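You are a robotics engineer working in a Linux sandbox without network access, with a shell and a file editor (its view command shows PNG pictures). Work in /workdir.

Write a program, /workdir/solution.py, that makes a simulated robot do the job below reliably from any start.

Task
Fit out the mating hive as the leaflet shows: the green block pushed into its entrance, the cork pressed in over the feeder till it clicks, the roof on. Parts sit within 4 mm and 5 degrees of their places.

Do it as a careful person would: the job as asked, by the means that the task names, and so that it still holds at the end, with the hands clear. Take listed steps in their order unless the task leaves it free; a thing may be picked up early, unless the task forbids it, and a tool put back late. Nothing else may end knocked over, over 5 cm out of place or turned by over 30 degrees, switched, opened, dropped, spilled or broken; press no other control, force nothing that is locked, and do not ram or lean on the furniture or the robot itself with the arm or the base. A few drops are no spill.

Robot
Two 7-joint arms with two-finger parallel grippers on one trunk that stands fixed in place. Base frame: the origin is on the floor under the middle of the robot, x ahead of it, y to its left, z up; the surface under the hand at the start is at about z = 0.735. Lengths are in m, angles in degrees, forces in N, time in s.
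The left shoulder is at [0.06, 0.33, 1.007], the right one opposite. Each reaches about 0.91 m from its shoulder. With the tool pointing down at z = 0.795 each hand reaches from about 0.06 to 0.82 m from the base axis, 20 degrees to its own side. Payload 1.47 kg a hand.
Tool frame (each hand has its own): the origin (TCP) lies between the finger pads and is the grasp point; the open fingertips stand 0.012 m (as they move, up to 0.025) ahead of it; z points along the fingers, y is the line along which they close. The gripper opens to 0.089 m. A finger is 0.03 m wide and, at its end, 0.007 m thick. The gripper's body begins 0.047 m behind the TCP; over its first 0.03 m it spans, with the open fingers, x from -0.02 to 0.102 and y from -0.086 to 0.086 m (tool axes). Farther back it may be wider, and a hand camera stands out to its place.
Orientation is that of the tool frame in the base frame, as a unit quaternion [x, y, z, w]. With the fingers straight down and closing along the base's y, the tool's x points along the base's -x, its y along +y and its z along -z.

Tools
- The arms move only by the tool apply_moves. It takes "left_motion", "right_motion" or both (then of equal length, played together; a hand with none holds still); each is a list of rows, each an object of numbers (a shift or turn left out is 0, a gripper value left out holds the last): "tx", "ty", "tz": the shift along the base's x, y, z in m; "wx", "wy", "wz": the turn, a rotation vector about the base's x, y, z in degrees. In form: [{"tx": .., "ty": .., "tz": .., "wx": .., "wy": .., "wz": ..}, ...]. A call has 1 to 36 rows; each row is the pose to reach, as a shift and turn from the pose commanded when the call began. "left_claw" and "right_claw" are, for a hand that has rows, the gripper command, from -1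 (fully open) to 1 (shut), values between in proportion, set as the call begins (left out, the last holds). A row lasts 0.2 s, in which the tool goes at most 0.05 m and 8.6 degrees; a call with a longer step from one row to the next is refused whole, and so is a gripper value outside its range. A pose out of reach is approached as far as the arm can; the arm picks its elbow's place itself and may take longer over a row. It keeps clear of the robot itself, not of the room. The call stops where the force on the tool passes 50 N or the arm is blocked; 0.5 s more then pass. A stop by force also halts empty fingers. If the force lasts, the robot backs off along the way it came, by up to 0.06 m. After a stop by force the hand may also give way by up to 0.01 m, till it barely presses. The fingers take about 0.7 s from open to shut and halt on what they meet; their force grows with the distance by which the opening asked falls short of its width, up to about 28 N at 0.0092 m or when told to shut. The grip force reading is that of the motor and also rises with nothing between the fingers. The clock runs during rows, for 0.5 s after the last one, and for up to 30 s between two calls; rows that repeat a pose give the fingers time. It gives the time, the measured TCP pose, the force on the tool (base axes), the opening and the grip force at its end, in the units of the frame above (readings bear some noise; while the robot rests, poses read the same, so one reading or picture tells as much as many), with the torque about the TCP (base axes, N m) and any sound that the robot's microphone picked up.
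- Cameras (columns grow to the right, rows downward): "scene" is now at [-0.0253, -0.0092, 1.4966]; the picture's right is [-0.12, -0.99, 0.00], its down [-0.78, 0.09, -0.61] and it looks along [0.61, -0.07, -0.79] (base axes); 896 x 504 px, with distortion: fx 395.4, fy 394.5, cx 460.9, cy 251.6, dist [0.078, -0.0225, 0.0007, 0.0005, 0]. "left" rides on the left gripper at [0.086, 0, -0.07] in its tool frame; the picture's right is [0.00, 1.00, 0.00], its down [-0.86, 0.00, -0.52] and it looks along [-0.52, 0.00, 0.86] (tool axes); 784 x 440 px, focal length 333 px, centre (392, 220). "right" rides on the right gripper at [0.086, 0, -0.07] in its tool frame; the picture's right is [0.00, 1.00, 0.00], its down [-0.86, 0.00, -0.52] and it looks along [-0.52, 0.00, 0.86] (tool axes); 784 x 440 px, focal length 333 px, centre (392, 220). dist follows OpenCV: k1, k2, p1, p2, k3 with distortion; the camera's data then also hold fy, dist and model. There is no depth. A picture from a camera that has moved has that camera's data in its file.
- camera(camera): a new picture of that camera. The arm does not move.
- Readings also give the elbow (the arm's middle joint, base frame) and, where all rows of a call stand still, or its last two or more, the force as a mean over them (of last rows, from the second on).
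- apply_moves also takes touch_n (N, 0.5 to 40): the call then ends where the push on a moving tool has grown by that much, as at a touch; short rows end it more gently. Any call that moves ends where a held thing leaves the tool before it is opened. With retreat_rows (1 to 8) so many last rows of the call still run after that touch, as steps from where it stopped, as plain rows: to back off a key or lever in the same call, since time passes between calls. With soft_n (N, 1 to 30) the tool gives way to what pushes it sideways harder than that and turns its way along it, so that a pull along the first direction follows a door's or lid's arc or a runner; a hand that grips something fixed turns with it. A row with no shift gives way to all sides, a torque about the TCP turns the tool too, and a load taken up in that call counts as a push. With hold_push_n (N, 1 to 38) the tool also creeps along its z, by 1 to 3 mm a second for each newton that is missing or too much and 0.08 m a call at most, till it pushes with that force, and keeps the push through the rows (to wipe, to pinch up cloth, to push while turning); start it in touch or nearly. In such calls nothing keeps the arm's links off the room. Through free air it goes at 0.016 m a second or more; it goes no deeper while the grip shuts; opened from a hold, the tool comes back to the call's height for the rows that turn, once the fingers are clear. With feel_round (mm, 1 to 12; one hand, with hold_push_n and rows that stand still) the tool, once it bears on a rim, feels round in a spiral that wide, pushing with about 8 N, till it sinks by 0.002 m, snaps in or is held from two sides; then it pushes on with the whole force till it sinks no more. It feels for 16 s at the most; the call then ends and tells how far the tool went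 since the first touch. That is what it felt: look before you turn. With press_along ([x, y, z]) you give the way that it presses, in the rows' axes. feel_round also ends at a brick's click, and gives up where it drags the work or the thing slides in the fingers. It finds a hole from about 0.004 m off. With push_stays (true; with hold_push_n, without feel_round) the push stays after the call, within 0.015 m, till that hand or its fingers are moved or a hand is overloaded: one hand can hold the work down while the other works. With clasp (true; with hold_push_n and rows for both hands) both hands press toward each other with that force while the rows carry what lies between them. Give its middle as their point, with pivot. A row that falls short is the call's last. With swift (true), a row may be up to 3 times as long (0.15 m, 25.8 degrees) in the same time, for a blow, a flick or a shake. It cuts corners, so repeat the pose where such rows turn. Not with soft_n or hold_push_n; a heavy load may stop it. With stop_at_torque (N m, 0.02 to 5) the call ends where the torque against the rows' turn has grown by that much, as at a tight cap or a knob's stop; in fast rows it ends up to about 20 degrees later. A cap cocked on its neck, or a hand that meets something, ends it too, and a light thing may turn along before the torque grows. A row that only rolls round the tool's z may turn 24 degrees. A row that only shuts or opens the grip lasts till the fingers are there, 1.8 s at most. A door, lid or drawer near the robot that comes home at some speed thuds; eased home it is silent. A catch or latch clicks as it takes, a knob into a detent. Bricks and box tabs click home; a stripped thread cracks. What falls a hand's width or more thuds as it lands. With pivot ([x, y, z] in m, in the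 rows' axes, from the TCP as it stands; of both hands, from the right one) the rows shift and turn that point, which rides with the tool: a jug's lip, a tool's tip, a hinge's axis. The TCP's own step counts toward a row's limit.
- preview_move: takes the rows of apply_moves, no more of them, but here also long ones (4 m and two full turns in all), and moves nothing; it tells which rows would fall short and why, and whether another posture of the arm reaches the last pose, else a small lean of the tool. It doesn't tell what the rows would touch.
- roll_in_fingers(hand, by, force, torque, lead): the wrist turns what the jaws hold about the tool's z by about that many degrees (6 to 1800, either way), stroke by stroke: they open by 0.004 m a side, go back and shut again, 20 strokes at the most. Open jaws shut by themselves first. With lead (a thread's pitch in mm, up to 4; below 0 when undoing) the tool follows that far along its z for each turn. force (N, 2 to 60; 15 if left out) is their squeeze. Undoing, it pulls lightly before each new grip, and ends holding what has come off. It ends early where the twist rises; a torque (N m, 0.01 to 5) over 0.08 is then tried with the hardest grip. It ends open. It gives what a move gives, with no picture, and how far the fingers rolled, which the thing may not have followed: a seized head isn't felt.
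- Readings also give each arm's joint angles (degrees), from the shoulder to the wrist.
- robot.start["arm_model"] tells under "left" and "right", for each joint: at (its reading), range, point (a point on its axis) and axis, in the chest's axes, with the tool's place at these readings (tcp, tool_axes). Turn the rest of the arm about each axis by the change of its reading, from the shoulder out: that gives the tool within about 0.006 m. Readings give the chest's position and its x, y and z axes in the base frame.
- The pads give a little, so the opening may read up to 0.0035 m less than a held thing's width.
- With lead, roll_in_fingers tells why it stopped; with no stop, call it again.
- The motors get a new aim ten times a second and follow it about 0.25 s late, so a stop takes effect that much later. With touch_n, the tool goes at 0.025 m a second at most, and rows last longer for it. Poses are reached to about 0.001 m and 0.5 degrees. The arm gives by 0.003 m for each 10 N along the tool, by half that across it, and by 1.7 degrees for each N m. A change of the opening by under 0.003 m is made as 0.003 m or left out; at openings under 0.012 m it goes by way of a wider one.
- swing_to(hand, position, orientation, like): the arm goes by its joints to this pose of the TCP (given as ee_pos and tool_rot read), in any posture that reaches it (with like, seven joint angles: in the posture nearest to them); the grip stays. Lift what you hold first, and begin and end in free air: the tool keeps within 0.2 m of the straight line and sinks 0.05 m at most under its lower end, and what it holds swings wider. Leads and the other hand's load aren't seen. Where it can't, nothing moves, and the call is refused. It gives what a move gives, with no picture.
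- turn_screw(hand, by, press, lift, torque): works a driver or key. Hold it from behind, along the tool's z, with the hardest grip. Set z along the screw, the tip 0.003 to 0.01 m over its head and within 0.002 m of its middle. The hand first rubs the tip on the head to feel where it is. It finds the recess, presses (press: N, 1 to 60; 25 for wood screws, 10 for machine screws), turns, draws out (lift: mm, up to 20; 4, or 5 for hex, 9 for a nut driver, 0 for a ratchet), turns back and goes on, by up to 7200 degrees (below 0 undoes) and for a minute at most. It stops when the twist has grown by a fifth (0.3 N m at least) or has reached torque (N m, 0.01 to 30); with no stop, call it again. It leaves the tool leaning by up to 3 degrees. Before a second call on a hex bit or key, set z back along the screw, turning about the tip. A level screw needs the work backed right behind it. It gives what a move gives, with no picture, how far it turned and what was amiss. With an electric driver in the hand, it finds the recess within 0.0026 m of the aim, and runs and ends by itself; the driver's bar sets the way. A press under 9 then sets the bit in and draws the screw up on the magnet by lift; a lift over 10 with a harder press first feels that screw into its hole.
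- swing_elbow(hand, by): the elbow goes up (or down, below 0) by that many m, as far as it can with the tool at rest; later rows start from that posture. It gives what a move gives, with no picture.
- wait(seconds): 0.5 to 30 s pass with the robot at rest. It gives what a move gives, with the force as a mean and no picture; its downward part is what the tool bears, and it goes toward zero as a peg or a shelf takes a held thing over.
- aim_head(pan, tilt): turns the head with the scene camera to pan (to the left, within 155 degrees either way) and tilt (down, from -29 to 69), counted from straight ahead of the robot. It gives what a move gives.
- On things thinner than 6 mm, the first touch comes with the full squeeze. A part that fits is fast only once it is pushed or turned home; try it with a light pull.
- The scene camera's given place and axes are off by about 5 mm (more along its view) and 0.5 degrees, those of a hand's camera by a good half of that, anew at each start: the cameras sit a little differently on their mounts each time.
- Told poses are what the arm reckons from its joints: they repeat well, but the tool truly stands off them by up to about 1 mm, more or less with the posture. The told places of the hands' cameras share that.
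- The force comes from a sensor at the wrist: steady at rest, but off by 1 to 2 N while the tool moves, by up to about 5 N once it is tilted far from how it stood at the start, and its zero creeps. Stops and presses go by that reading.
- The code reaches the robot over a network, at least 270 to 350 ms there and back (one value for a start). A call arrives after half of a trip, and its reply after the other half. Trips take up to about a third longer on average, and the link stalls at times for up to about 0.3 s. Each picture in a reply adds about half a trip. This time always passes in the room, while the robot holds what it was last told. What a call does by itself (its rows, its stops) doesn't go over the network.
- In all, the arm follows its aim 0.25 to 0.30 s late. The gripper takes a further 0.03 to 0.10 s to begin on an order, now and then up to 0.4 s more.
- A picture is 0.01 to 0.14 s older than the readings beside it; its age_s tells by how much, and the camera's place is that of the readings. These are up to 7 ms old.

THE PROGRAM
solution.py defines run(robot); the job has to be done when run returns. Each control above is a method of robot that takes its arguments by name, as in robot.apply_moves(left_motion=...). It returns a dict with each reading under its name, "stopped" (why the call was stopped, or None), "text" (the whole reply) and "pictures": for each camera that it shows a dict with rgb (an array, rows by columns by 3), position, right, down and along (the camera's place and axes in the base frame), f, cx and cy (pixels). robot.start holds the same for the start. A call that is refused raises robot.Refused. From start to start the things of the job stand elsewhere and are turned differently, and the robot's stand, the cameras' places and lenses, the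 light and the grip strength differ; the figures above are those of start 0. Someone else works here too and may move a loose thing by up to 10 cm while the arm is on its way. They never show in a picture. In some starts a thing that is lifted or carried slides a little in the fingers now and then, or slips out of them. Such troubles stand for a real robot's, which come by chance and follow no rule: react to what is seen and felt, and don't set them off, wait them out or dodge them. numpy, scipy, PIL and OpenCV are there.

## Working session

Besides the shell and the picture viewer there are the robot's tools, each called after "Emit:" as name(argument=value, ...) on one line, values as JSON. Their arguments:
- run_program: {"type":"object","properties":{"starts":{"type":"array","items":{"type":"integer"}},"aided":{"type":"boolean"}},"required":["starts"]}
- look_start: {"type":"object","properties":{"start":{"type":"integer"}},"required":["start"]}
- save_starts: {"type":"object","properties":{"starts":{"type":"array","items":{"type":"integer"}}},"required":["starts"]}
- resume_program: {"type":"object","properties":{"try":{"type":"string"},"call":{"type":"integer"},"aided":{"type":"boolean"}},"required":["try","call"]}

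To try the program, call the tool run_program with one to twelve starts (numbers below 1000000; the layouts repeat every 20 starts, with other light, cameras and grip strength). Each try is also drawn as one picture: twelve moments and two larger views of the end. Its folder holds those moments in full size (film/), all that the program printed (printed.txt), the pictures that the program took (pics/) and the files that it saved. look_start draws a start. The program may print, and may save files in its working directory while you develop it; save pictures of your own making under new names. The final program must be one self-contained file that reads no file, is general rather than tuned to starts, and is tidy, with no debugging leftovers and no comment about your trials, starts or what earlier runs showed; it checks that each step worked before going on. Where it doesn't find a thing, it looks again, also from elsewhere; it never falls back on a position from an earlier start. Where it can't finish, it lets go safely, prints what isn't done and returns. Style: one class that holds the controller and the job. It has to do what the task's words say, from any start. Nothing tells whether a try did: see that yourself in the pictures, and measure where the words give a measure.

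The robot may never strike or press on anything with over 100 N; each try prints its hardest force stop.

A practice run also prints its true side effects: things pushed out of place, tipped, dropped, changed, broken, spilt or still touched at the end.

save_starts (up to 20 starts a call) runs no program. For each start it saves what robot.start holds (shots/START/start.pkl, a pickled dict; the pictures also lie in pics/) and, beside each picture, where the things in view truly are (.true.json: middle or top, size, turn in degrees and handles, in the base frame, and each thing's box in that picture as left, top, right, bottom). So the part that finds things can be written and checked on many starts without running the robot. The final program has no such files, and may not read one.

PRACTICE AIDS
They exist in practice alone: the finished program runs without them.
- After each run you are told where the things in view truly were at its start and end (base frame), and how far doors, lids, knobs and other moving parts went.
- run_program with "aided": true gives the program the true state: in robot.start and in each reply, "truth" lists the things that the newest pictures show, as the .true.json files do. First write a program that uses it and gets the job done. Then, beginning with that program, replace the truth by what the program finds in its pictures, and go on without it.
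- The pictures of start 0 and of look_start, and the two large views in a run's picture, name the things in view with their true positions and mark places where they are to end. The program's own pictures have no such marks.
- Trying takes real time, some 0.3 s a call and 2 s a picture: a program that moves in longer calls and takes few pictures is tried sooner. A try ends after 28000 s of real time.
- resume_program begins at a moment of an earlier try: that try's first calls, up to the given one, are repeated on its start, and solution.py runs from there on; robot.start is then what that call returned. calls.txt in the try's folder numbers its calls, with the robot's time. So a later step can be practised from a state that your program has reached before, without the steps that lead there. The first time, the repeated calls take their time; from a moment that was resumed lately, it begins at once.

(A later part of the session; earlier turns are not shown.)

```bash
cd /workdir/dev; cat src/30_vision.py
```

```text
# ---------------------------------------------------------------- vision

# How far a pose may be off, along and about x, y and z.
STANDING = (30, 30, 0.5, 0.08, 0.08, 10)
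FLAT = (30, 30, 0.01, 0.01, 0.01, 0.01)
SEATED = (1, 1, 1, 0.5, 0.5, 0.7)
ANYHOW = (8, 8, 8, 8, 8, 8)


def tint_of(rgb):
    """Red over green and blue over green, both made independent of the exposure, and the lightness."""
    level = np.log((np.clip(rgb, 0, 255) + 12) / (275 - np.clip(rgb, 0, 255)))
    light = level.mean(-1, keepdims=True)
    return np.concatenate([(level[..., ::2] - level[..., 1:2]) * np.exp(-light / 4), light], -1)


def likeness(tint, colour):
    """From 0 to 1: how well a tint suits a colour, given by name or by index."""
    index = list(COLOURS).index(colour) if isinstance(colour, str) else colour
    distance = np.sum(((tint - COLOUR_MEANS[index]) / COLOUR_SPREADS[index]) ** 2, -1)
    return 1 / (1 + (distance / 6) ** 3)


def make_view(picture):
    """A picture as a pinhole view. `hiders` lists the (shape, pose) pairs that may stand in the way."""
    where = np.eye(4)
    axes = np.column_stack([picture["right"], picture["down"], picture["along"]])
    where[:3, :3], where[:3, 3] = Rotation.from_matrix(axes).as_matrix(), 1000 * np.array(picture["position"])
    focal = np.array([picture["f"], picture.get("fy", picture["f"])])
    centre = np.array([picture["cx"], picture["cy"]]) - 0.5
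    rgb = np.asarray(picture["rgb"], np.float32)
    if picture.get("dist") is not None:
        lens = np.array([[focal[0], 0, centre[0]], [0, focal[1], centre[1]], [0, 0, 1]])
        rgb = cv2.undistort(rgb, lens, np.array(picture["dist"], float))
    return Record(told=where, pose=where, focal=focal, centre=centre, rgb=cv2.GaussianBlur(rgb, (0, 0), 0.6),
                  size=np.array(rgb.shape[1::-1]), cast=np.zeros(3), hiders=[])


def project(view, points):
    return points[..., :2] / np.maximum(points[..., 2:], 1) * view.focal + view.centre


def rays_through(view, pixels):
    return np.column_stack([(pixels - view.centre) / view.focal, np.ones(len(pixels))])


def on_level(view, pixels, height):
    """Where the rays through these pixels come down to a height."""
    rays = rays_through(view, pixels) @ view.pose[:3, :3].T
    return view.pose[:3, 3] + rays * (height - view.pose[2, 3]) / np.minimum(rays[:, 2:], -1e-3)


def inside(view, pixels, border=0):
    return np.all((pixels >= border) & (pixels <= view.size - 1 - border), axis=-1)


def sample(view, pixels):
    return cv2.remap(view.rgb, pixels.astype(np.float32), None, cv2.INTER_CUBIC, borderMode=cv2.BORDER_REPLICATE)


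def pixel_grid(low, high, step):
    return np.stack(np.meshgrid(*[np.arange(a, b + step / 2, step) for a, b in zip(low, high)]), -1)


def colour_cast(view):
    """By how much this camera's tints are off, judged by the wood of the table."""
    pixels = pixel_grid((0, 0), view.size - 1, 4)
    tint = tint_of(sample(view, pixels)).reshape(-1, 3)
    spots = on_level(view, pixels.reshape(-1, 2), TABLE)
    off = tint[np.all(np.abs(spots[:, :2] - (480, -150)) < (220, 550), axis=1)] - COLOURS["table"][0]
    return np.median(off[np.all(np.abs(off) < (0.27, 0.21, 1.0), axis=1)], axis=0)


def known_scene(view, pixels):
    """Depth and colour of the nearest of the view's hiders at each pixel; beyond them lies the table."""
    rays, to_camera = rays_through(view, pixels), inv(view.pose)
    depths, colours = np.full(len(pixels), np.inf), np.full(len(pixels), list(COLOURS).index("table"))
    for shape, where in view.hiders:
        depth, face = cast(shape, to_camera @ where, rays)
        nearer = depth < depths
        depths[nearer], colours[nearer] = depth[nearer], shape.colours[face[nearer]]
    return depths, colours


def depth_of(view, pixels):
    return known_scene(view, pixels)[0]


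def expected_edges(view, shape, in_camera):
    """The edge points of a shape that should show plainly, with the faces on their two sides."""
    points = carried(in_camera, shape.points)
    index = np.flatnonzero((points[:, 2] > 20) & inside(view, project(view, points), 5))
    pixels, depth = project(view, points[index]), points[index, 2]
    along = unit(project(view, points[index] + 0.1 * shape.tangents[index] @ in_camera[:3, :3].T) - pixels)
    across = along[:, ::-1] * (-1, 1)
    hits = [cast(shape, in_camera, rays_through(view, pixels + step * across)) for step in (-1.5, -0.03, 0.03, 1.5)]
    faces = np.array([face for _, face in hits])
    colours, normals = np.where(faces < 0, -1, shape.colours[faces]), shape.normals[faces]
    same = (colours[1:] == colours[:-1]) & ((faces[1:] < 0) | (np.sum(normals[1:] * normals[:-1], -1) > 0.6))
    upward = normals @ (view.pose @ in_camera)[2, :3]
    lighter = upward[3] - upward[0]
    plain = (same[0] & same[2] & (faces[1] != faces[2]) & (np.minimum(hits[1][0], hits[2][0]) > depth - 1)
             & ((colours[0] != colours[3]) | (np.abs(lighter) > 0.5)))
    for step in (-3, 3):
        plain[plain] = depth_of(view, (pixels + step * across)[plain]) > depth[plain] - 2
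    return Record(points=shape.points[index[plain]], pixels=pixels[plain], along=along[plain],
                  across=across[plain], colours=colours[[0, 3]][:, plain], lighter=lighter[plain])


def find_edges(view, shape, in_camera, reach):
    """Looks up to `reach` pixels across each expected edge for a step between the right colours."""
    edges = expected_edges(view, shape, in_camera)
    edges.strength = np.zeros(len(edges.pixels))
    if not len(edges.pixels):
        return edges
    steps = np.arange(-reach - 2.5, reach + 2.6, 0.5)
    line = edges.pixels[:, None] + steps[:, None] * edges.across[:, None]
    rgb = np.mean([sample(view, line + k * edges.along[:, None]) for k in (-1.5, -0.5, 0.5, 1.5)], axis=0)
    tint = tint_of(rgb) - view.cast
    before, after, steps = tint[:, :-8], tint[:, 8:], steps[4:-4]
    slope = norm(rgb[:, 5:-3] - rgb[:, 3:-5] + (rgb[:, 6:-2] - rgb[:, 2:-6]) / 2, axis=2) / 2
    first, second = edges.colours[:, :, None]
    suits = (np.where(first < 0, 1 - 0.7 * likeness(before, second), likeness(before, first))
             * np.where(second < 0, 1 - 0.7 * likeness(after, first), likeness(after, second))
             * ((first != second) | ((after - before)[..., 2] * edges.lighter[:, None] > 0)))
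    peak = np.pad((slope[:, 1:-1] >= slope[:, 2:]) & (slope[:, 1:-1] > slope[:, :-2]), ((0, 0), (1, 1)))
    strength = peak * np.clip((slope - 3) / (slope + 12), 0, 1) * suits ** 0.4
    best = np.clip((strength * np.exp(-0.4 * (steps / reach) ** 2)).argmax(1), 1, len(steps) - 2)
    rows = np.arange(len(best))
    left, top, right = (slope[rows, best + k] for k in (-1, 0, 1))
    offset = steps[best] + 0.25 * np.clip((left - right) / (left - 2 * top + right - 1e-9), -1, 1)
    edges.pixels = edges.pixels + offset[:, None] * edges.across
    edges.strength = strength[rows, best]
    return edges


def unknown(start, spread):
    """A pose to be fitted; `spread` tells how far it may shift along and turn about its own axes."""
    return Record(start=start, pose=start, spread=np.array(spread, float))


def chained(links):
    matrix = np.eye(4)
    for link in links:
        matrix = matrix @ getattr(link, "pose", link)
    return matrix


def edge_errors(unknowns, view, chain, edges):
    """The edges' errors in pixels, and how these change with the unknown poses."""
    points = carried(chained(chain), edges.points)
    errors = np.sum((project(view, points) - edges.pixels) * edges.across, axis=1)
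    pull = edges.across * view.focal / points[:, 2:]
    pull = np.column_stack([pull, -np.sum(pull * points[:, :2], axis=1) / points[:, 2]])
    slopes = np.zeros((len(points), 6 * len(unknowns)))
    for (slot, item), (place, link) in product(enumerate(unknowns), enumerate(chain, 1)):
        if link is item:
            local = pull @ chained(chain[:place])[:3, :3]
            lever = carried(chained(chain[place:]), edges.points)
            slopes[:, 6 * slot:6 * slot + 6] = np.hstack([local, np.radians(np.cross(lever, local))])
    return errors, slopes


def adjust(unknowns, sightings, reaches=(8, 4, 2, 2)):
    """Moves the unknown poses till the models lie on the pictures' edges.

    A sighting is (view, shape, chain); the product of its chain of poses and unknowns is
    the shape's pose in the camera. Gives, for each, the share and the number of edge points met.
    """
    stiffness = np.concatenate([item.spread for item in unknowns]) ** -2.0
    for reach in reaches:
        found = [find_edges(view, shape, chained(chain), reach) for view, shape, chain in sightings]
        for scale in reach * np.array([0.8, 0.5, 0.35, 0.25, 0.25]):
            drift = [inv(item.start) @ item.pose for item in unknowns]
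            gradient = stiffness * np.concatenate([np.r_[d[:3, 3], turn_of(d)] for d in drift])
            curvature, met = np.diag(stiffness), []
            for (view, _, chain), edges in zip(sightings, found):
                errors, slopes = edge_errors(unknowns, view, chain, edges)
                weights = 2 * edges.strength ** 2 / (1 + (errors / scale) ** 2) ** 2
                curvature += slopes.T @ (slopes * weights[:, None])
                gradient += slopes.T @ (errors * weights)
                met.append((np.abs(errors) < 1) & (edges.strength > 0.15))
            steps = -np.linalg.solve(curvature, gradient).reshape(-1, 6)
            for item, step in zip(unknowns, steps):
                item.pose = item.pose @ pose(step[:3], step[3:])
    return [Record(share=m.sum() / max(len(m), 1), count=int(m.sum()), expected=len(m)) for m in met]


def colour_match(view, shape, where):
    """How well the picture has the shape's colours where it should show (0 to 1), and how much of it shows."""
    in_camera = inv(view.pose) @ where
    corners = np.clip(project(view, carried(in_camera, shape.corners)), -view.size / 2, 1.5 * view.size)
    pixels = pixel_grid(corners.min(0), corners.max(0), max(np.ptp(corners, axis=0).max() / 45, 0.5)).reshape(-1, 2)
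    depth, face = cast(shape, in_camera, rays_through(view, pixels))
    shows = (face >= 0) & inside(view, pixels) & (depth < depth_of(view, pixels) + 1)
    if shows.sum() < 10:
        return 0.0, 0.0
    tint = tint_of(sample(view, pixels[None, shows]))[0] - view.cast
    return likeness(tint, shape.colours[face[shows]]).mean(), shows.sum() / np.sum(face >= 0)


def patches(view, colour):
    """Middles of the patches of a colour that known things don't account for, the largest first."""
    pixels = pixel_grid((0, 0), view.size - 2, 2)
    mask = likeness(tint_of(sample(view, pixels)) - view.cast, colour) > 0.5
    known = np.zeros(mask.shape, np.uint8)
    known[mask] = np.isfinite(depth_of(view, pixels[mask]))
    mask = (mask & (cv2.dilate(known, np.ones((3, 3))) == 0)).astype(np.uint8)
    mask = cv2.morphologyEx(mask, cv2.MORPH_OPEN, np.ones((2, 2)))
    _, _, stats, middles = cv2.connectedComponentsWithStats(cv2.morphologyEx(mask, cv2.MORPH_CLOSE, np.ones((5, 5))))
    areas = 4 * stats[1:, cv2.CC_STAT_AREA]
    return [(2 * middles[1 + k], areas[k]) for k in np.argsort(-areas)]


def distinct(poses, distance, angle):
    chosen = []
    for where in poses:
        if not any(near(where, other, distance, angle) for other in chosen):
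            chosen.append(where)
    return chosen


def standing_poses(view, shape, colour, yaws):
    """Rough poses at which the shape, standing on the table, covers patches of its colour."""
    results, tried = [], []
    for pixel, area in patches(view, colour):
        spot = on_level(view, pixel[None], TABLE + shape.middle[2])[0]
        size = norm(shape.high - shape.low) / 2
        radius = size * view.focal[0] / carried(inv(view.pose), spot)[2]
        if area < 0.02 * radius ** 2 or norm(spot[:2]) > 1100 or any(norm(spot - s) < size / 2 for s in tried):
            continue
        tried.append(spot)
        step = radius / 15
        window = pixel_grid(pixel - 19 * step, pixel + 19 * step, step)
        field = pixel_grid(pixel - 31 * step, pixel + 31 * step, step)
        tint = tint_of(sample(view, field)) - view.cast
        free = inside(view, field) & np.isinf(depth_of(view, field.reshape(-1, 2))).reshape(field.shape[:2])
        gains = {c: ((likeness(tint, c) - 0.5) * free).astype(np.float32) for c in set(shape.colours)}
        rays = rays_through(view, window.reshape(-1, 2))
        for yaw in yaws:
            standing = turned(z=yaw) @ pose(-shape.middle)
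            face = cast(shape, inv(view.pose) @ pose(spot) @ standing, rays)[1].reshape(window.shape[:2])
            drawn = np.where(face < 0, -1, shape.colours[face])
            score = sum(cv2.matchTemplate(gain, (drawn == c).astype(np.float32), cv2.TM_CCORR)
                        for c, gain in gains.items())
            _, best, _, corner = cv2.minMaxLoc(score)
            moved = on_level(view, (pixel + (np.array(corner) - 12) * step)[None], spot[2])[0]
            results.append((best, pose(moved) @ standing))
        if len(tried) == 5:
            break
    return distinct([where for score, where in sorted(results, key=lambda result: -result[0]) if score > 0], 30, 25)[:4]


def levelled(shape, start, spread):
    """The chain for fitting a shape whose spread is given about its middle, with z along the vertical."""
    level = pose(carried(start, shape.middle), (0, 0, yaw_of(start)))
    return [unknown(level, spread), inv(level) @ start]


def match(views, shape, start, spread=STANDING, reaches=(10, 6, 3, 2)):
    """Fits a shape from a rough pose and rates how well the pictures bear it out."""
    chain = levelled(shape, start, spread)
    found = adjust(chain[:1], [(view, shape, [inv(view.pose)] + chain) for view in views], reaches)
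    count, expected = np.sum([(f.count, f.expected) for f in found], axis=0)
    colours, shown = np.transpose([colour_match(view, shape, chained(chain)) for view in views])
    return Record(pose=chained(chain), count=count, expected=expected, share=count / max(expected, 1),
                  colour=colours @ shown / (shown.sum() + 1e-9), shown=shown.max())


def vagueness(view, shape, where, spread):
    """How uncertain a fit of the shape in this view would be in its worst direction."""
    chain = [inv(view.pose)] + levelled(shape, where, spread)
    slopes = edge_errors(chain[1:2], view, chain, expected_edges(view, shape, chained(chain)))[1]
    return np.sqrt(np.diag(inv(slopes.T @ slopes + np.diag(chain[1].spread ** -2.0))).max())


def best_of(results):
    return max(results, key=lambda r: r.share * r.colour * r.shown ** 0.3, default=None)


def right_way_round(views, shape, result):
    """A match, or the one half a turn from it where the pictures speak clearly for that."""
    other = match(views, shape, result.pose @ turned(z=180))
    return other if 3 * other.count - other.expected > 3 * result.count - result.expected + 10 else result


def slots_right_way(views, shape, where):
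    """Of the four poses in which the excluder has the same outline, the one that suits its slots."""
    y, z = pixel_grid((-48, -100), (48, -3), 1).reshape(-1, 2).T
    slotted = (np.abs((y + 43.5) % 29 - 14.5) < 12) & ((z + 19.1) % 8.3 < 4.2) & (np.abs(z + 54.4) < 40) & (abs(y) < 42)

    def contrast(option, view):
        side = 2 * np.sign(carried(inv(option), view.pose[:3, 3])[0])
        points = carried(inv(view.pose) @ option, np.column_stack([np.full(len(y), side), y, z]))
        pixels = project(view, points)
        shows = inside(view, pixels) & (depth_of(view, pixels) > points[:, 2])
        light = tint_of(sample(view, pixels[None]))[0, shows, 2]
        return -np.sum((light - light.mean()) * slotted[shows]) if shows.any() else 0

    options = [where @ pose(shape.middle, (turn, 0, 0)) @ pose(-shape.middle) for turn in range(0, 360, 90)]
    return max(options, key=lambda option: sum(contrast(option, view) for view in views) + 30 * option[2, 2])


def skin_of(shape, random, count=220):
    """Points strewn over what shows of a shape from six sides, with their faces and the area of each."""
    size = shape.high - shape.low
    area = 2 * np.sum(np.prod(size) / size) / count
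    points, faces = [], []
    for axis, side in product(range(3), (-1, 1)):
        eye = shape.middle + 1e4 * side * np.eye(3)[axis]
        rays = random.uniform(shape.low, shape.high, (int(np.prod(size) / size[axis] / area) + 1, 3)) - eye
        depth, face = cast(shape, pose(-eye), rays)
        points.append(eye + rays[face >= 0] * depth[face >= 0, None])
        faces.append(face[face >= 0])
    return np.vstack(points) - shape.middle, np.concatenate(faces), area


def evidence_in(view, colours):
    """Maps of half the size: the known things' depth, and how much better than theirs each colour suits."""
    pixels = pixel_grid((0, 0), view.size - 2, 2)
    tint = tint_of(sample(view, pixels)) - view.cast
    depth, known = (values.reshape(pixels.shape[:2]) for values in known_scene(view, pixels.reshape(-1, 2)))
    explained = np.maximum(likeness(tint, known), 0.35)
    spots = on_level(view, pixels.reshape(-1, 2), TABLE + 60).reshape(*pixels.shape[:2], 3)
    on_table = np.all(np.abs(spots[..., :2] - (500, -100)) < (330, 620), axis=-1)
    gains = np.array([(likeness(tint, colour) - explained) * on_table for colour in colours])
    return Record(depth=depth, gains=np.pad(gains[:, 1:-1, 1:-1], ((0, 0), (1, 1), (1, 1))))


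def tumbled_poses(views, shape, around, radius):
    """Rough poses, in any attitude and within `radius` of a point, that explain what else is in the views."""
    random = np.random.default_rng(0)
    points, faces, area = skin_of(shape, random)
    colours, kinds = np.unique(shape.colours[faces], return_inverse=True)
    maps = [evidence_in(view, colours) for view in views]

    def worth(middles, turns):
        axes = turns.as_matrix().transpose(0, 2, 1)
        spots, normals = points @ axes + middles[:, None], shape.normals[faces] @ axes
        sunk = np.maximum(TABLE - 2 - spots[..., 2].min(1), 0) + np.maximum(norm(middles - around, axis=1) - radius, 0)
        total = -40 * area * sunk / 10
        for view, evidence in zip(views, maps):
            local = (spots - view.pose[:3, 3]) @ view.pose[:3, :3]
            facing = np.maximum(-np.sum(normals @ view.pose[:3, :3] * unit(local), axis=-1), 0)
            column, row = np.clip(project(view, local) / 2 + 0.5, 0, view.size // 2 - 1).astype(int).transpose(2, 0, 1)
            shows = local[..., 2] < evidence.depth[row, column] + 2
            total += area * np.sum(evidence.gains[kinds, row, column] * facing * shows, axis=1)
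        return total

    middles = []
    for view, evidence in zip(views, maps):
        pixels = 2 * np.argwhere(cv2.blur(evidence.gains.max(0), (3, 3)) > 0.3)[:, ::-1]
        pixels = pixels[random.integers(len(pixels), size=20000)] if len(pixels) else pixels
        middles.append(on_level(view, pixels, TABLE + 170 * random.random((len(pixels), 1)) ** 1.5))
    middles = random.permutation(np.vstack(middles))
    middles = middles[norm(middles - around, axis=1) < radius][:8000]
    if not len(middles):
        return []
    rests = Rotation.create_group("O")
    turns = (Rotation.from_rotvec(random.normal(size=(len(middles), 3)) * (0.25, 0.25, 0))
             * Rotation.from_rotvec(random.random((len(middles), 1)) * (0, 0, np.pi / 2))
             * rests[random.integers(len(rests), size=len(middles))])
    scores = worth(middles, turns)
    for keep, step in zip((400, 300, 200, 150, 100, 80, 60, 60, 60, 60), np.geomspace(1, 0.15, 10)):
        parents = np.repeat(np.argsort(-scores)[:keep], 4000 // keep).reshape(-1, 4000 // keep)
        noise = random.normal(size=(*parents.shape, 6)) * step * (np.arange(parents.shape[1]) > 0)[:, None]
        middles = middles[parents.ravel()] + noise.reshape(-1, 6)[:, :3] * norm(shape.high - shape.low) / 12
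        turns = Rotation.from_rotvec(0.25 * noise.reshape(-1, 6)[:, 3:]) * turns[parents.ravel()]
        scores = worth(middles, turns)
        best = scores.reshape(parents.shape).argmax(1) + np.arange(len(parents)) * parents.shape[1]
        middles, turns, scores = middles[best], turns[best], scores[best]
    return distinct([pose(middles[k], turns[k].as_rotvec(degrees=True)) @ pose(-shape.middle)
                     for k in np.argsort(-scores) if scores[k] > 0], 12, 15)[:10]


def find_leaflet(views):
    """The pose at which the leaflet's foot and sides have white within them and the table without."""
    marks = [(x, 18 * side, side) for x in range(-180, 181, 72) for side in (-1, 1)]
    marks += [((210 - 18 * side) * end, up, side) for end in (-1, 1) for up in (40, 80, 120, 160) for side in (-1, 1)]
    across, up, side = np.transpose(marks)
    points = np.column_stack([across, 0.5 * up - 97, 0.866 * up + TABLE + 4])
    spots = np.pad(pixel_grid((500, -600), (1100, 400), 12).reshape(-1, 2), ((0, 0), (0, 1)))
    yaws = np.arange(-130, -49, 4)
    scores = np.zeros((len(yaws), len(spots)))
    for view in views:
        tint = tint_of(view.rgb) - view.cast
        paper = likeness(tint, "white") - likeness(tint, "table")
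        for score, yaw in zip(scores, yaws):
            pixels = project(view, carried(inv(view.pose), carried(turned(z=yaw), points) + spots[:, None]))
            score += cv2.remap(paper, pixels.astype(np.float32), None, cv2.INTER_LINEAR) @ side
    turn, spot = np.unravel_index(scores.argmax(), scores.shape)
    return pose(spots[spot] + (0, 0, TABLE), (0, 0, yaws[turn])) if scores.max() > 15 else None
```

```bash
cd /workdir/dev; cat src/40_reach.py; sed -n 1,330p src/50_job.py
```

```text
# ---------------------------------------------------------------- the hand and its grips

OPEN = 88.8
MOST_LEAN = 52
SHOULDERS = {"left": np.array([60.0, 330, 1007]), "right": np.array([60.0, -330, 1007])}
CAMERA = shifted(86.3, 0, -70.1) @ turned(y=-31.17) @ turned(z=90)
DOWN = turned(y=180)
RACK_PLACES = {"excluder": shifted(109, 0, 113),
               **{f"frame {k}": shifted(x, 0, 114) for k, x in enumerate(RACK_NOTCHES, 1)}}


def raised(where, height):
    return shifted(z=height) @ where


def spun(where, angle):
    """A pose turned about the vertical through its own origin."""
    return pose(where[:3, 3], (0, 0, angle)) @ pose(-where[:3, 3]) @ where


def between(a, b, share):
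    middle = a @ pose(turn=share * turn_of(inv(a) @ b))
    middle[:3, 3] = a[:3, 3] + share * (b[:3, 3] - a[:3, 3])
    return middle


def heading(tool):
    """The way along the table in which the hand camera looks."""
    return np.degrees(np.arctan2(-tool[0, 1], tool[1, 1]))


def lean(tool):
    return 180 - slant(tool)


def bearing(side, tool):
    way = tool[:3, 3] - SHOULDERS[side]
    return np.degrees(np.arctan2(way[1], way[0]))


def twist(side, tool):
    """How far the wrist is rolled from the middle of its range."""
    return (heading(tool) - bearing(side, tool)) % 360 - 180


def stretch(side, tool):
    """The distance from the shoulder to the joint that bends the wrist; 649 is the straight arm."""
    way = carried(inv(tool), SHOULDERS[side])
    return np.hypot(way[2] + 247, norm(way[:2]) - 76)


def strain(side, tool):
    """How awkward a pose is for an arm; infinite where it is out of reach."""
    span, roll = stretch(side, tool), abs(twist(side, tool))
    if not 150 < span < 634 or roll > 168 or lean(tool) > MOST_LEAN:
        return np.inf
    return (max(span - 590, 0) / 25) ** 2 + (max(220 - span, 0) / 35) ** 2 + (roll / 150) ** 6


@cache
def finger_shape(opening):
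    return make_shape(finger_solids(opening), 5.0)


@cache
def wrist_points():
    return make_shape(wrist_solids(), 9.0).points


@cache
def hand_corners():
    return np.vstack([corners for _, corners in finger_solids(OPEN) + finger_solids(0) + wrist_solids()])


def grips(point, across, width, opening, tilts=(0,), cost=0.0):
    """Grips from above that shut along the direction `across` on a point 10 behind the fingertips."""
    return [Record(tool=pose(point) @ turned(z=across + flip) @ DOWN @ turned(y=tilt) @ shifted(z=10 - fingertip(width)),
                   width=width, opening=opening, cost=cost + (tilt / 30) ** 2, slanted=False)
            for flip in (-90, 90) for tilt in tilts]


def slanted_grips(point, across, width, opening, tilts=range(-180, 180, 15), backs=(0, 6, 12)):
    """Grips for a part that has fallen over, with the fingers stopping some way short of the point."""
    return [changed(grip, tool=grip.tool @ shifted(z=-back), cost=3 + back / 10, slanted=True)
            for grip in grips(point, across, width, opening, tilts) for back in backs]


def approach(tool, grip):
    """The pose from which the fingers go in for a grip, and to which they come back."""
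    way = -tool[:3, 2] if grip.slanted else unit((0, 0, 1) - tool[:3, 1] * tool[2, 1])
    return pose(25 * way) @ tool


def wall_grips():
    tilts = (0, 15, 30, -15)
    found = [grips((x, 60 * side, RIM - 22), 90, 16, 40, tilts, abs(x) / 100)
             for side in (-1, 1) for x in (-65, -30, 0, 30)]
    return sum(found + [grips((108 * side, 0, RIM - 22), 0, 12, 40, tilts, 1) for side in (-1, 1)], [])


def block_grips():
    by_ends = [grips((0, y, z), 0, 58, opening, (0, -8, -12, -16, -22, -28, 15, 30), (z - 15) / 6 + (80 - opening) / 20)
               for y in (-8, -17, -20) for z in (15, 19) for opening in (80, 68)]
    return sum(by_ends + [grips((0, 0, z), 90, 38, 50, (0, 15, 30), 1 + (z - 13) / 6) for z in (13, 18)], [])


def frame_grips():
    return sum([grips((0, y, 2 + tilt / 12), 0, 16, 28, [tilt], abs(y) / 15)
                for y in (0, -20, 20) for tilt in (0, 15, 30, 40)], [])


def cork_grips():
    return sum([grips((0, 0, 18.5 + tilt / 5), across, 30, 44, [tilt])
                for across in range(0, 180, 20) for tilt in (0, 15, 30)], [])


def rescue_grips(name):
    """Further grips for a part that doesn't stand upright. A frame is taken by a side bar, clear of the wax."""
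    found = []
    if name == "block":
        found = [slanted_grips((0, -6, 11), 0, 58, 74), slanted_grips((0, 0, 10), 90, 38, 52)]
    elif name == "cork":
        found = [slanted_grips((0, 0, 14), across, 30, 44, backs=(4, 10)) for across in range(0, 180, 20)]
    elif name == "feeder":
        found = [slanted_grips((0, y, z), 0, 46, 62, backs=[0]) for y in (-35, 0, 35) for z in (15, 50, 87)]
        found += [slanted_grips((0, 0, z), 90, 10, 30, (-50, -45, -40, 40, 45, 50), [0]) for z in (108, 111)]
    elif name.startswith("frame"):
        for y, z, side, tilt in product((-43.75, 43.75), (-55, -70), (-1, 1), (25, 35, 40, 45, 50, 55, 65)):
            back = 10 + (2.3 + 15.2 * np.cos(np.radians(tilt))) / np.sin(np.radians(tilt))
            found.append(slanted_grips((0, y, z), 90, 6.5, 20, [side * tilt], [back]))
    return sum(found, [])


def make_things():
    """All things by name, the parts in the leaflet's order.

    `seats` are a part's right poses in the hive and `turns` the yaws at which it looks the same.
    A thing that sits in another has that as its `base`, and its pose there as its `place`.
    `aside` is how far the hand has to move sideways to see past the part. A part that got lost
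    has `last`, where its middle was, and is marked as `fallen` if it may lie anyhow.
    """
    def thing(name, solids, spacing, colour, handles=(), seat=None, turns=(0,), aside=0):
        return Record(name=name, solids=solids, shape=make_shape(solids, spacing), colour=colour,
                      grips=list(handles), rescue=rescue_grips(name), turns=turns, aside=aside,
                      seats=[pose(seat, (0, 0, turn)) for turn in turns] if seat else [],
                      pose=None, base=None, place=None, last=None, fallen=False, fitted=False)

    things = {item.name: item for item in [
        thing("hive", hive_solids(), 4, "blue", wall_grips()),
        thing("rack", rack_solids(), 6, "pine"),
        thing("leaflet", leaflet_solids(), 8, "white"),
        thing("block", block_solids(), 2, "green", block_grips(), (ENTRANCE_X, -71.2, FLOOR)),
        thing("excluder", excluder_solids(), 2, "steel", grips((0, 0, -12), 0, 4, 22, (0, 10, 18, 30)),
              (RAILS_X, 0, FLOOR + 103), (0, 180)),
        thing("feeder", feeder_solids(), 3, "red", grips((0, 0, 88), 90, 10, 34, (0, 8)),
              (FEEDER_X, 0, FLOOR), (0, 180)),
        *[thing(f"frame {k}", frame_solids(), 2.5, "pine", frame_grips(), (x, 0, 116), (0, 180))
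          for k, x in enumerate(HIVE_NOTCHES, 1)],
        thing("board", board_solids(), 3, "pine", grips((0, 0, 19), 90, 18, 40) + grips((0, 0, 22), 90, 18, 40, [15]),
              (0, 0, LEDGE), aside=90),
        thing("cork", cork_solids(), 2, "cork", cork_grips(), (HOLE_X, 0, LEDGE), range(0, 360, 20)),
        thing("roof", roof_solids(), 5, "felt",
              grips((0, 0, 75), 90, 18, 44) + grips((0, 0, 78), 90, 18, 44, (-15, 15)),
              (0, 0, RIM - 14), (0, 180), aside=130)]}
    for name, place in RACK_PLACES.items():
        things[name].base, things[name].place = things["rack"], place
    return things


# ---------------------------------------------------------------- the job

Setback = RuntimeError
# Rounds of views straight down: the camera's x, its way out from the middle of the table, and its heading.
OVERVIEWS = ([(470, 265, 0), (580, 265, -20)], [(500, 0, -20), (680, 150, -10)], [(380, 480, 20), (600, 480, 10)])
SIDES = [turned(x=90), turned(x=-90), turned(y=90), turned(y=-90)]
FEELING = ((0, 0), (0, 0), (0, 1.2), (0, -1.2), (1.2, 0), (-1.2, 0))


class HiveFitter:
    """Controls both arms and works through the leaflet."""

    def __init__(self, robot):
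        self.robot = robot
        self.things = make_things()
        self.parts = [thing for thing in self.things.values() if thing.seats]
        self.hive, self.rack, self.leaflet = (self.things[name] for name in ("hive", "rack", "leaflet"))
        self.hands = [Record(side=side, out=out, offset=np.zeros(3), mount=np.eye(4), holds=None)
                      for side, out in (("left", 1), ("right", -1))]
        self.casts = {}
        self.ground = None
        self.snags = []
        self.clicked = False
        self.take_in(robot.start)
        for hand in self.hands:
            hand.aim = hand.pose

    # ---- readings and motion

    def take_in(self, reply):
        """Notes a reply's readings. A hand's `offset` brings them in line with its camera's pose."""
        self.reply = reply
        self.clicked |= any(sound in str(reply.get("heard")) for sound in ("snap", "click"))
        for hand in self.hands:
            hand.elbow_roll = abs(reply[f"{hand.side}_joint angles"][2])
            hand.told = 1000 * np.array(reply[f"{hand.side}_ee_pos"])
            hand.opening = 1000 * reply[f"{hand.side}_grip_width"]
            hand.force = np.array(reply[f"{hand.side}_contact_force"])
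            hand.pose = pose(hand.told + hand.offset,
                             Rotation.from_quat(reply[f"{hand.side}_tool_rot"]).as_rotvec(degrees=True))
        self.follow()

    def follow(self):
        """Lets held things go with their hand, and the others with what they sit in."""
        for hand in self.hands:
            if hand.holds:
                hand.holds.pose = hand.pose @ inv(hand.grasp)
        for thing in self.parts:
            if thing.base:
                thing.pose = None if thing.base.pose is None else thing.base.pose @ thing.place

    def other(self, hand):
        return self.hands[hand is self.hands[0]]

    def holder(self, thing):
        return next((hand for hand in self.hands if hand.holds is thing), None)

    def move(self, hand, path, opening=None, step=40.0, pause=0, **options):
        """Takes the tool through a list of poses. Tells whether it got to the last one."""
        start = pose(hand.offset) @ hand.aim
        poses = [start] * pause
        for a, b in zip([start] + path, path):
            distance, angle = apart(a, b)
            count = max(1, int(np.ceil(max(distance / step, angle / 8))))
            poses += [between(a, b, k / count) for k in range(1, count + 1)]
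        if opening is not None:
            options[f"{hand.side}_claw"] = float(np.clip(1 - 2 * opening / OPEN, -1, 1))
        arrived = True
        while poses and arrived:
            count = next((k for k, p in enumerate(poses) if k == 36 or apart(start, p)[1] > 170), len(poses))
            rows = [np.r_[(p - start)[:3, 3] / 1000, turn_of(p @ inv(start))].tolist() for p in poses[:count]]
            options[f"{hand.side}_motion"] = [dict(zip(("tx", "ty", "tz", "wx", "wy", "wz"), row)) for row in rows]
            self.take_in(self.robot.apply_moves(**options))
            end, poses = poses[count - 1], poses[count:]
            load = norm(hand.force)
            arrived = not self.reply["stopped"] and near(hand.pose, end, 5 + load, 3 + load / 8)
            if self.reply["stopped"] and "touch_n" in options:
                way = (end - start)[:3, 3]
                end = between(start, end, (hand.pose - start)[:3, 3] @ way / (way @ way + 1e-9))
            elif not arrived:
                end = hand.pose
            start, hand.aim = end, pose(-hand.offset) @ end
            self.check_grip(hand)
        return arrived

    def nudge(self, hand, way, **options):
        """Shifts the tool from where it was last told to be."""
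        return self.move(hand, [pose(hand.offset + way) @ hand.aim], **options)

    def set_fingers(self, hand, opening):
        self.move(hand, [], opening, pause=1)

    def sink(self, hand, goal, touch=4.0, step=5.0):
        """Goes gently to a pose. Tells whether it got there without touching anything."""
        return self.move(hand, [goal], step=step, touch_n=touch)

    def swing(self, hand, goal):
        """Goes to a pose by the joints, ending with the elbow up."""
        like = [-hand.out * bearing(hand.side, goal), 0, 0, 110, 0, 70, hand.out * twist(hand.side, goal)]
        try:
            self.take_in(self.robot.swing_to(
                hand=hand.side, position=((goal[:3, 3] - hand.offset) / 1000).tolist(),
                orientation=Rotation.from_matrix(goal[:3, :3]).as_quat().tolist(), like=list(map(float, like))))
        except self.robot.Refused:
            return False
        hand.aim = pose(-hand.offset) @ hand.pose
        return near(hand.pose, goal, 8, 4)

    def cruising(self, tool, load=None, grasp=None):
        """The same pose, high enough for the hand and its load to pass over everything."""
        tops = [carried(t.pose, t.shape.corners)[:, 2].max() for t in self.obstacles(load, self.leaflet)]
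        low = carried(tool, hand_corners())[:, 2].min() - 3
        if load:
            low = min(low, carried(tool @ inv(grasp), load.shape.corners)[:, 2].min())
        return raised(tool, max(0, max(tops + [TABLE + RIM]) + 15 - low))

    def above(self, hand, tool):
        return self.cruising(tool, hand.holds, hand.holds and hand.grasp)

    def rise(self, hand):
        goal = self.above(hand, pose(hand.offset) @ hand.aim)
        if goal[2, 3] > hand.pose[2, 3] + 2:
            self.move(hand, [goal], step=20)

    def travel(self, hand, goal, opening=None):
        """Rises, crosses over with the wrist rolling the way that it can, and sinks to the goal."""
        self.rise(hand)
        start, end = self.above(hand, hand.pose), self.above(hand, goal)
        roll = np.diff([twist(hand.side, tool) + bearing(hand.side, tool) for tool in (start, end)])[0]
        path = []
        for share in np.linspace(0, 1, int(max(apart(start, end)[0] / 36, abs(roll) / 7)) + 2)[1:-1]:
            tool = self.above(hand, spun(between(start, spun(end, -roll), share), roll * share))
            inward = pose(5 * unit((SHOULDERS[hand.side] - tool[:3, 3]) * (1, 1, 0)))
            while stretch(hand.side, tool) > 636:
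                tool = inward @ tool
            path.append(tool)
        pause = max(0, 3 - len(path)) if opening is not None and abs(opening - hand.opening) > 5 else 0
        if not self.move(hand, path + [end] * (1 + pause), opening):
            if norm(hand.force) > 8:
                raise Setback("the hand met something on its way")
            self.nudge(hand, (0, 0, 60))
            if not (self.swing(hand, raised(end, 50)) and self.move(hand, [end])):
                raise Setback("the arm doesn't get there")
        if end[2, 3] > goal[2, 3] + 0.3 and not self.sink(hand, goal):
            raise self.snag(goal, "the hand met something on its way down")

    def park(self, hand):
        """Takes an empty hand out of the way, with its elbow up; a loaded one waits over the table."""
        rest = shifted(330, 530 * hand.out, 1080) @ turned(z=180) @ DOWN
        if hand.holds:
            rest = self.above(hand, spun(pose((400, 330 * hand.out, TABLE), turn_of(hand.pose)), -heading(hand.pose)))
        if not near(hand.pose, rest, 20, 20):
            self.travel(hand, rest, None if hand.holds else OPEN)
            for _ in range(3):
                if hand.elbow_roll > 40 and not hand.holds:
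                    self.take_in(self.robot.swing_elbow(hand=hand.side, by=0.3))

    def check_grip(self, hand):
        """Notices a thing that has left the fingers."""
        if hand.holds and (hand.opening < max(hand.grip.width - 6, 0.6) or "left the tool" in str(self.reply["stopped"])):
            lost, hand.holds = hand.holds, None
            raise self.lose(lost, f"the {lost.name} slipped out of the fingers")

    def lose(self, thing, reason, fallen=True):
        """Forgets where a thing is, and gives the setback."""
        thing.last, thing.fallen = carried(thing.pose, thing.shape.middle), fallen and bool(thing.seats)
        thing.pose = thing.base = None
        self.follow()
        return Setback(reason)

    def snag(self, tool, reason, weight=1):
        """Notes a tool pose that didn't work, so that plans keep away from it, and gives the setback."""
        self.snags += [tool] * weight
        return Setback(reason)

    # ---- seeing

    def view_of(self, camera, picture):
        view = make_view(picture)
        if camera not in self.casts:
            self.casts[camera] = colour_cast(view)
        view.cast = self.casts[camera]
        for hand in self.hands:
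            if hand.side == camera:
                view.pose = view.told @ hand.mount
                hand.pose = view.told @ inv(CAMERA)
                hand.offset = hand.pose[:3, 3] - hand.told
                hand.lens = dict(focal=view.focal, centre=view.centre, size=view.size)
                view.hiders = [(finger_shape(round(hand.opening)), hand.pose)]
        self.follow()
        return view

    def look(self, camera):
        return self.view_of(camera, self.robot.camera(camera=camera)["pictures"][camera])

    def obstacles(self, *but):
        """The things whose poses are known, without the given ones and what sits in them."""
        return [t for t in self.things.values()
                if t.pose is not None and not any(b is not None and (t is b or t.base is b) for b in but)]

    def past_things(self, view, *but):
        """The view with all known things, but for the given ones, as hiders."""
        return changed(view, hiders=view.hiders + [(t.shape, t.pose) for t in self.obstacles(*but)])

    def whole(self, thing):
        """The shape of a thing together with the parts that sit in it."""
        inner = [(colour, carried(part.place, corners))
                 for part in self.parts if part.base is thing for colour, corners in part.solids]
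        return make_shape(thing.solids + inner, 4) if inner else thing.shape

    def calibrate(self, hand, views):
        """Finds how the camera sits on its hand from the outline of the open fingers."""
        solids = finger_solids(OPEN)
        pads = make_shape([s for k, s in enumerate(solids) if k % 5 < 3], 1.0)
        links = make_shape([s for k, s in enumerate(solids) if k % 5 >= 3])

        def fitted(start, rounds):
            tool = changed(unknown(inv(CAMERA), (3, 3, 3, 0.4, 0.4, 0.4)), pose=start)
            for reaches in rounds:
                sightings = [(changed(v, hiders=[(links, v.pose @ tool.pose)]), pads, [tool]) for v in views]
                tool.count = sum(found.count for found in adjust([tool], sightings, reaches))
            return tool

        best = inv(CAMERA)
        for across, along, rounds in ((3, (-9, -3, 3, 9), [(22, 16), (10, 5), (3, 2)]),
                                      (1, (-2, 0, 2), [(4, 3), (2,)])):
            fits = [fitted(shifted(x, 0, z) @ best, rounds) for x in (-across, 0, across) for z in along]
            best = max(fits, key=lambda fit: fit.count).pose
        hand.mount = inv(best @ CAMERA)
        for view in views:
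            view.pose = view.told @ hand.mount

    def search(self, view, thing):
        """The best match for a thing standing anywhere on the table in this view, or None."""
        shape, view = self.whole(thing), self.past_things(view, thing)
        starts = standing_poses(view, shape, thing.colour, range(0, 360 // len(thing.turns), 10))
        results = [match([view], shape, start) for start in starts]
        if results and len(thing.turns) == 1 and thing.grips:
            results = [right_way_round([view], shape, best_of(results))]
        return best_of([r for r in results if r.share > 0.48 and r.colour > 0.45 and r.shown > 0.1 and r.count > 20])

    def confirm(self, view, thing):
        """The match for a thing close to where it is thought to be, or None."""
        shape, views = self.whole(thing), [self.past_things(view, thing)]
        result = match(views, shape, thing.pose, reaches=(6, 3, 2, 2))
        if result.share < 0.7:
            result = best_of([result, match(views, shape, thing.pose, reaches=(24, 12, 6, 3, 2))])
        if thing.name == "board":
            result = right_way_round(views, shape, result)
        return result if result.share * result.colour > 0.27 and result.count > 20 else None

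    def put(self, thing, where):
        """Notes a thing's new pose; of those that look the same, the one nearest to the old pose."""
        old = where if thing.pose is None else thing.pose
        thing.pose = min((where @ turned(z=turn) for turn in thing.turns), key=lambda p: apart(p, old)[1])
        if thing.base:
            thing.place = inv(thing.base.pose) @ thing.pose
        self.follow()

    def observe(self, view, thing):
        """Brings a thing's pose up to date from a close view."""
        may_lie = bool(thing.base) or thing.fallen
        result = self.confirm(view, thing) or (not may_lie and self.search(view, thing))
        if not result:
            raise self.lose(thing, f"the {thing.name} isn't where it was", may_lie)
        self.put(thing, result.pose)

    def observe_held(self, view, hand):
        """Measures how the part lies between the fingers, where it may have slid up or down and swung.

        A slide shows in the edges that run from finger to finger, and in how wide a broad part looks.
        """
        shape, view = hand.holds.shape, self.past_things(view, hand.holds)
        crossing = np.abs(shape.tangents @ hand.grasp[:3, 1]) > 0.7
        ends = changed(shape, points=shape.points[crossing], tangents=shape.tangents[crossing])
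        plumb = turned(y=np.degrees(np.arctan2(-hand.pose[2, 0], -hand.pose[2, 2])))
        broad = 2.0 * (hand.grip.width > 5)

        def fitted(edges, slide, spread, reaches):
            slide = unknown(slide, np.maximum(spread, 0.01))
            chain = [inv(view.pose) @ hand.pose @ plumb, slide, inv(hand.grasp @ plumb)]
            return adjust([slide], [(view, edges, chain)], reaches)[0].share, slide.pose

        options = []
        for drop in (0, 5, 10, -5):
            _, slide = fitted(ends, shifted(z=drop), (1, 0, 2.5, 0, 1.5, 0), (10, 5, 2))
            share, slide = fitted(shape, slide, (broad / 3, 0.5, broad, 0.3, broad / 3, 0.3), (4, 2))
            options.append((share + fitted(ends, slide, [0] * 6, [2])[0] - abs(drop) / 100, slide))
        hand.grasp = hand.grasp @ plumb @ inv(plumb @ max(options, key=lambda option: option[0])[1])
        self.follow()

    def vantages(self, hand, point):
        """The poses within reach from which the hand's camera looks at a point from close by."""
        tools = [self.cruising(pose(point, (0, 0, yaw)) @ raised(DOWN, 60) @ turned(y=tilt))
                 for yaw in range(0, 360, 30) for tilt in (0, 20)]
        return [tool for tool in tools if strain(hand.side, tool) < np.inf]

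    def look_at(self, hand, thing, tool):
        """A close view of a thing: from above the given pose, unless it shows far better from elsewhere."""
        tool = self.cruising(raised(tool, 60))
        tools = sorted(self.vantages(hand, carried(thing.pose, thing.shape.middle)), key=lambda t: apart(t, tool)[1])
        if strain(hand.side, tool) < np.inf or not tools:
            tools.insert(0, tool)
        views = [Record(pose=t @ CAMERA, hiders=[(finger_shape(round(OPEN)), t)], **hand.lens) for t in tools]
        doubts = [vagueness(self.past_things(view, thing), thing.shape, thing.pose, FLAT) for view in views]
        self.travel(hand, next(t for t, doubt in zip(tools, doubts) if doubt <= 2.2 * min(doubts)), OPEN)
        return self.look(hand.side)

    def overview(self, hand, x, out, turn):
        """A view straight down from high above the table."""
        camera = shifted(x, out * hand.out - 75, 1240) @ turned(z=180 + turn * hand.out) @ DOWN @ turned(z=90)
        self.travel(hand, camera @ inv(CAMERA), OPEN)
        return self.look(hand.side)

    def survey(self):
        """Looks over the table, from more places if need be, till the pose of every thing is known."""
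        first = self.ground is None
        views = {hand.side: [self.view_of(hand.side, self.robot.start["pictures"][hand.side])] if first else []
                 for hand in self.hands}
        for hand in self.hands:
            self.park(hand)
        scene = self.look("scene")
        sought = [t for t in self.things.values() if t is not self.leaflet and not t.base and not self.holder(t)
                  and (t.grips or t.pose is None)]
        for viewpoints in OVERVIEWS:
            for hand in self.hands:
                if not hand.holds:
                    self.park(self.other(hand))
                    views[hand.side] += [self.overview(hand, *viewpoint) for viewpoint in viewpoints]
                    if first:
```

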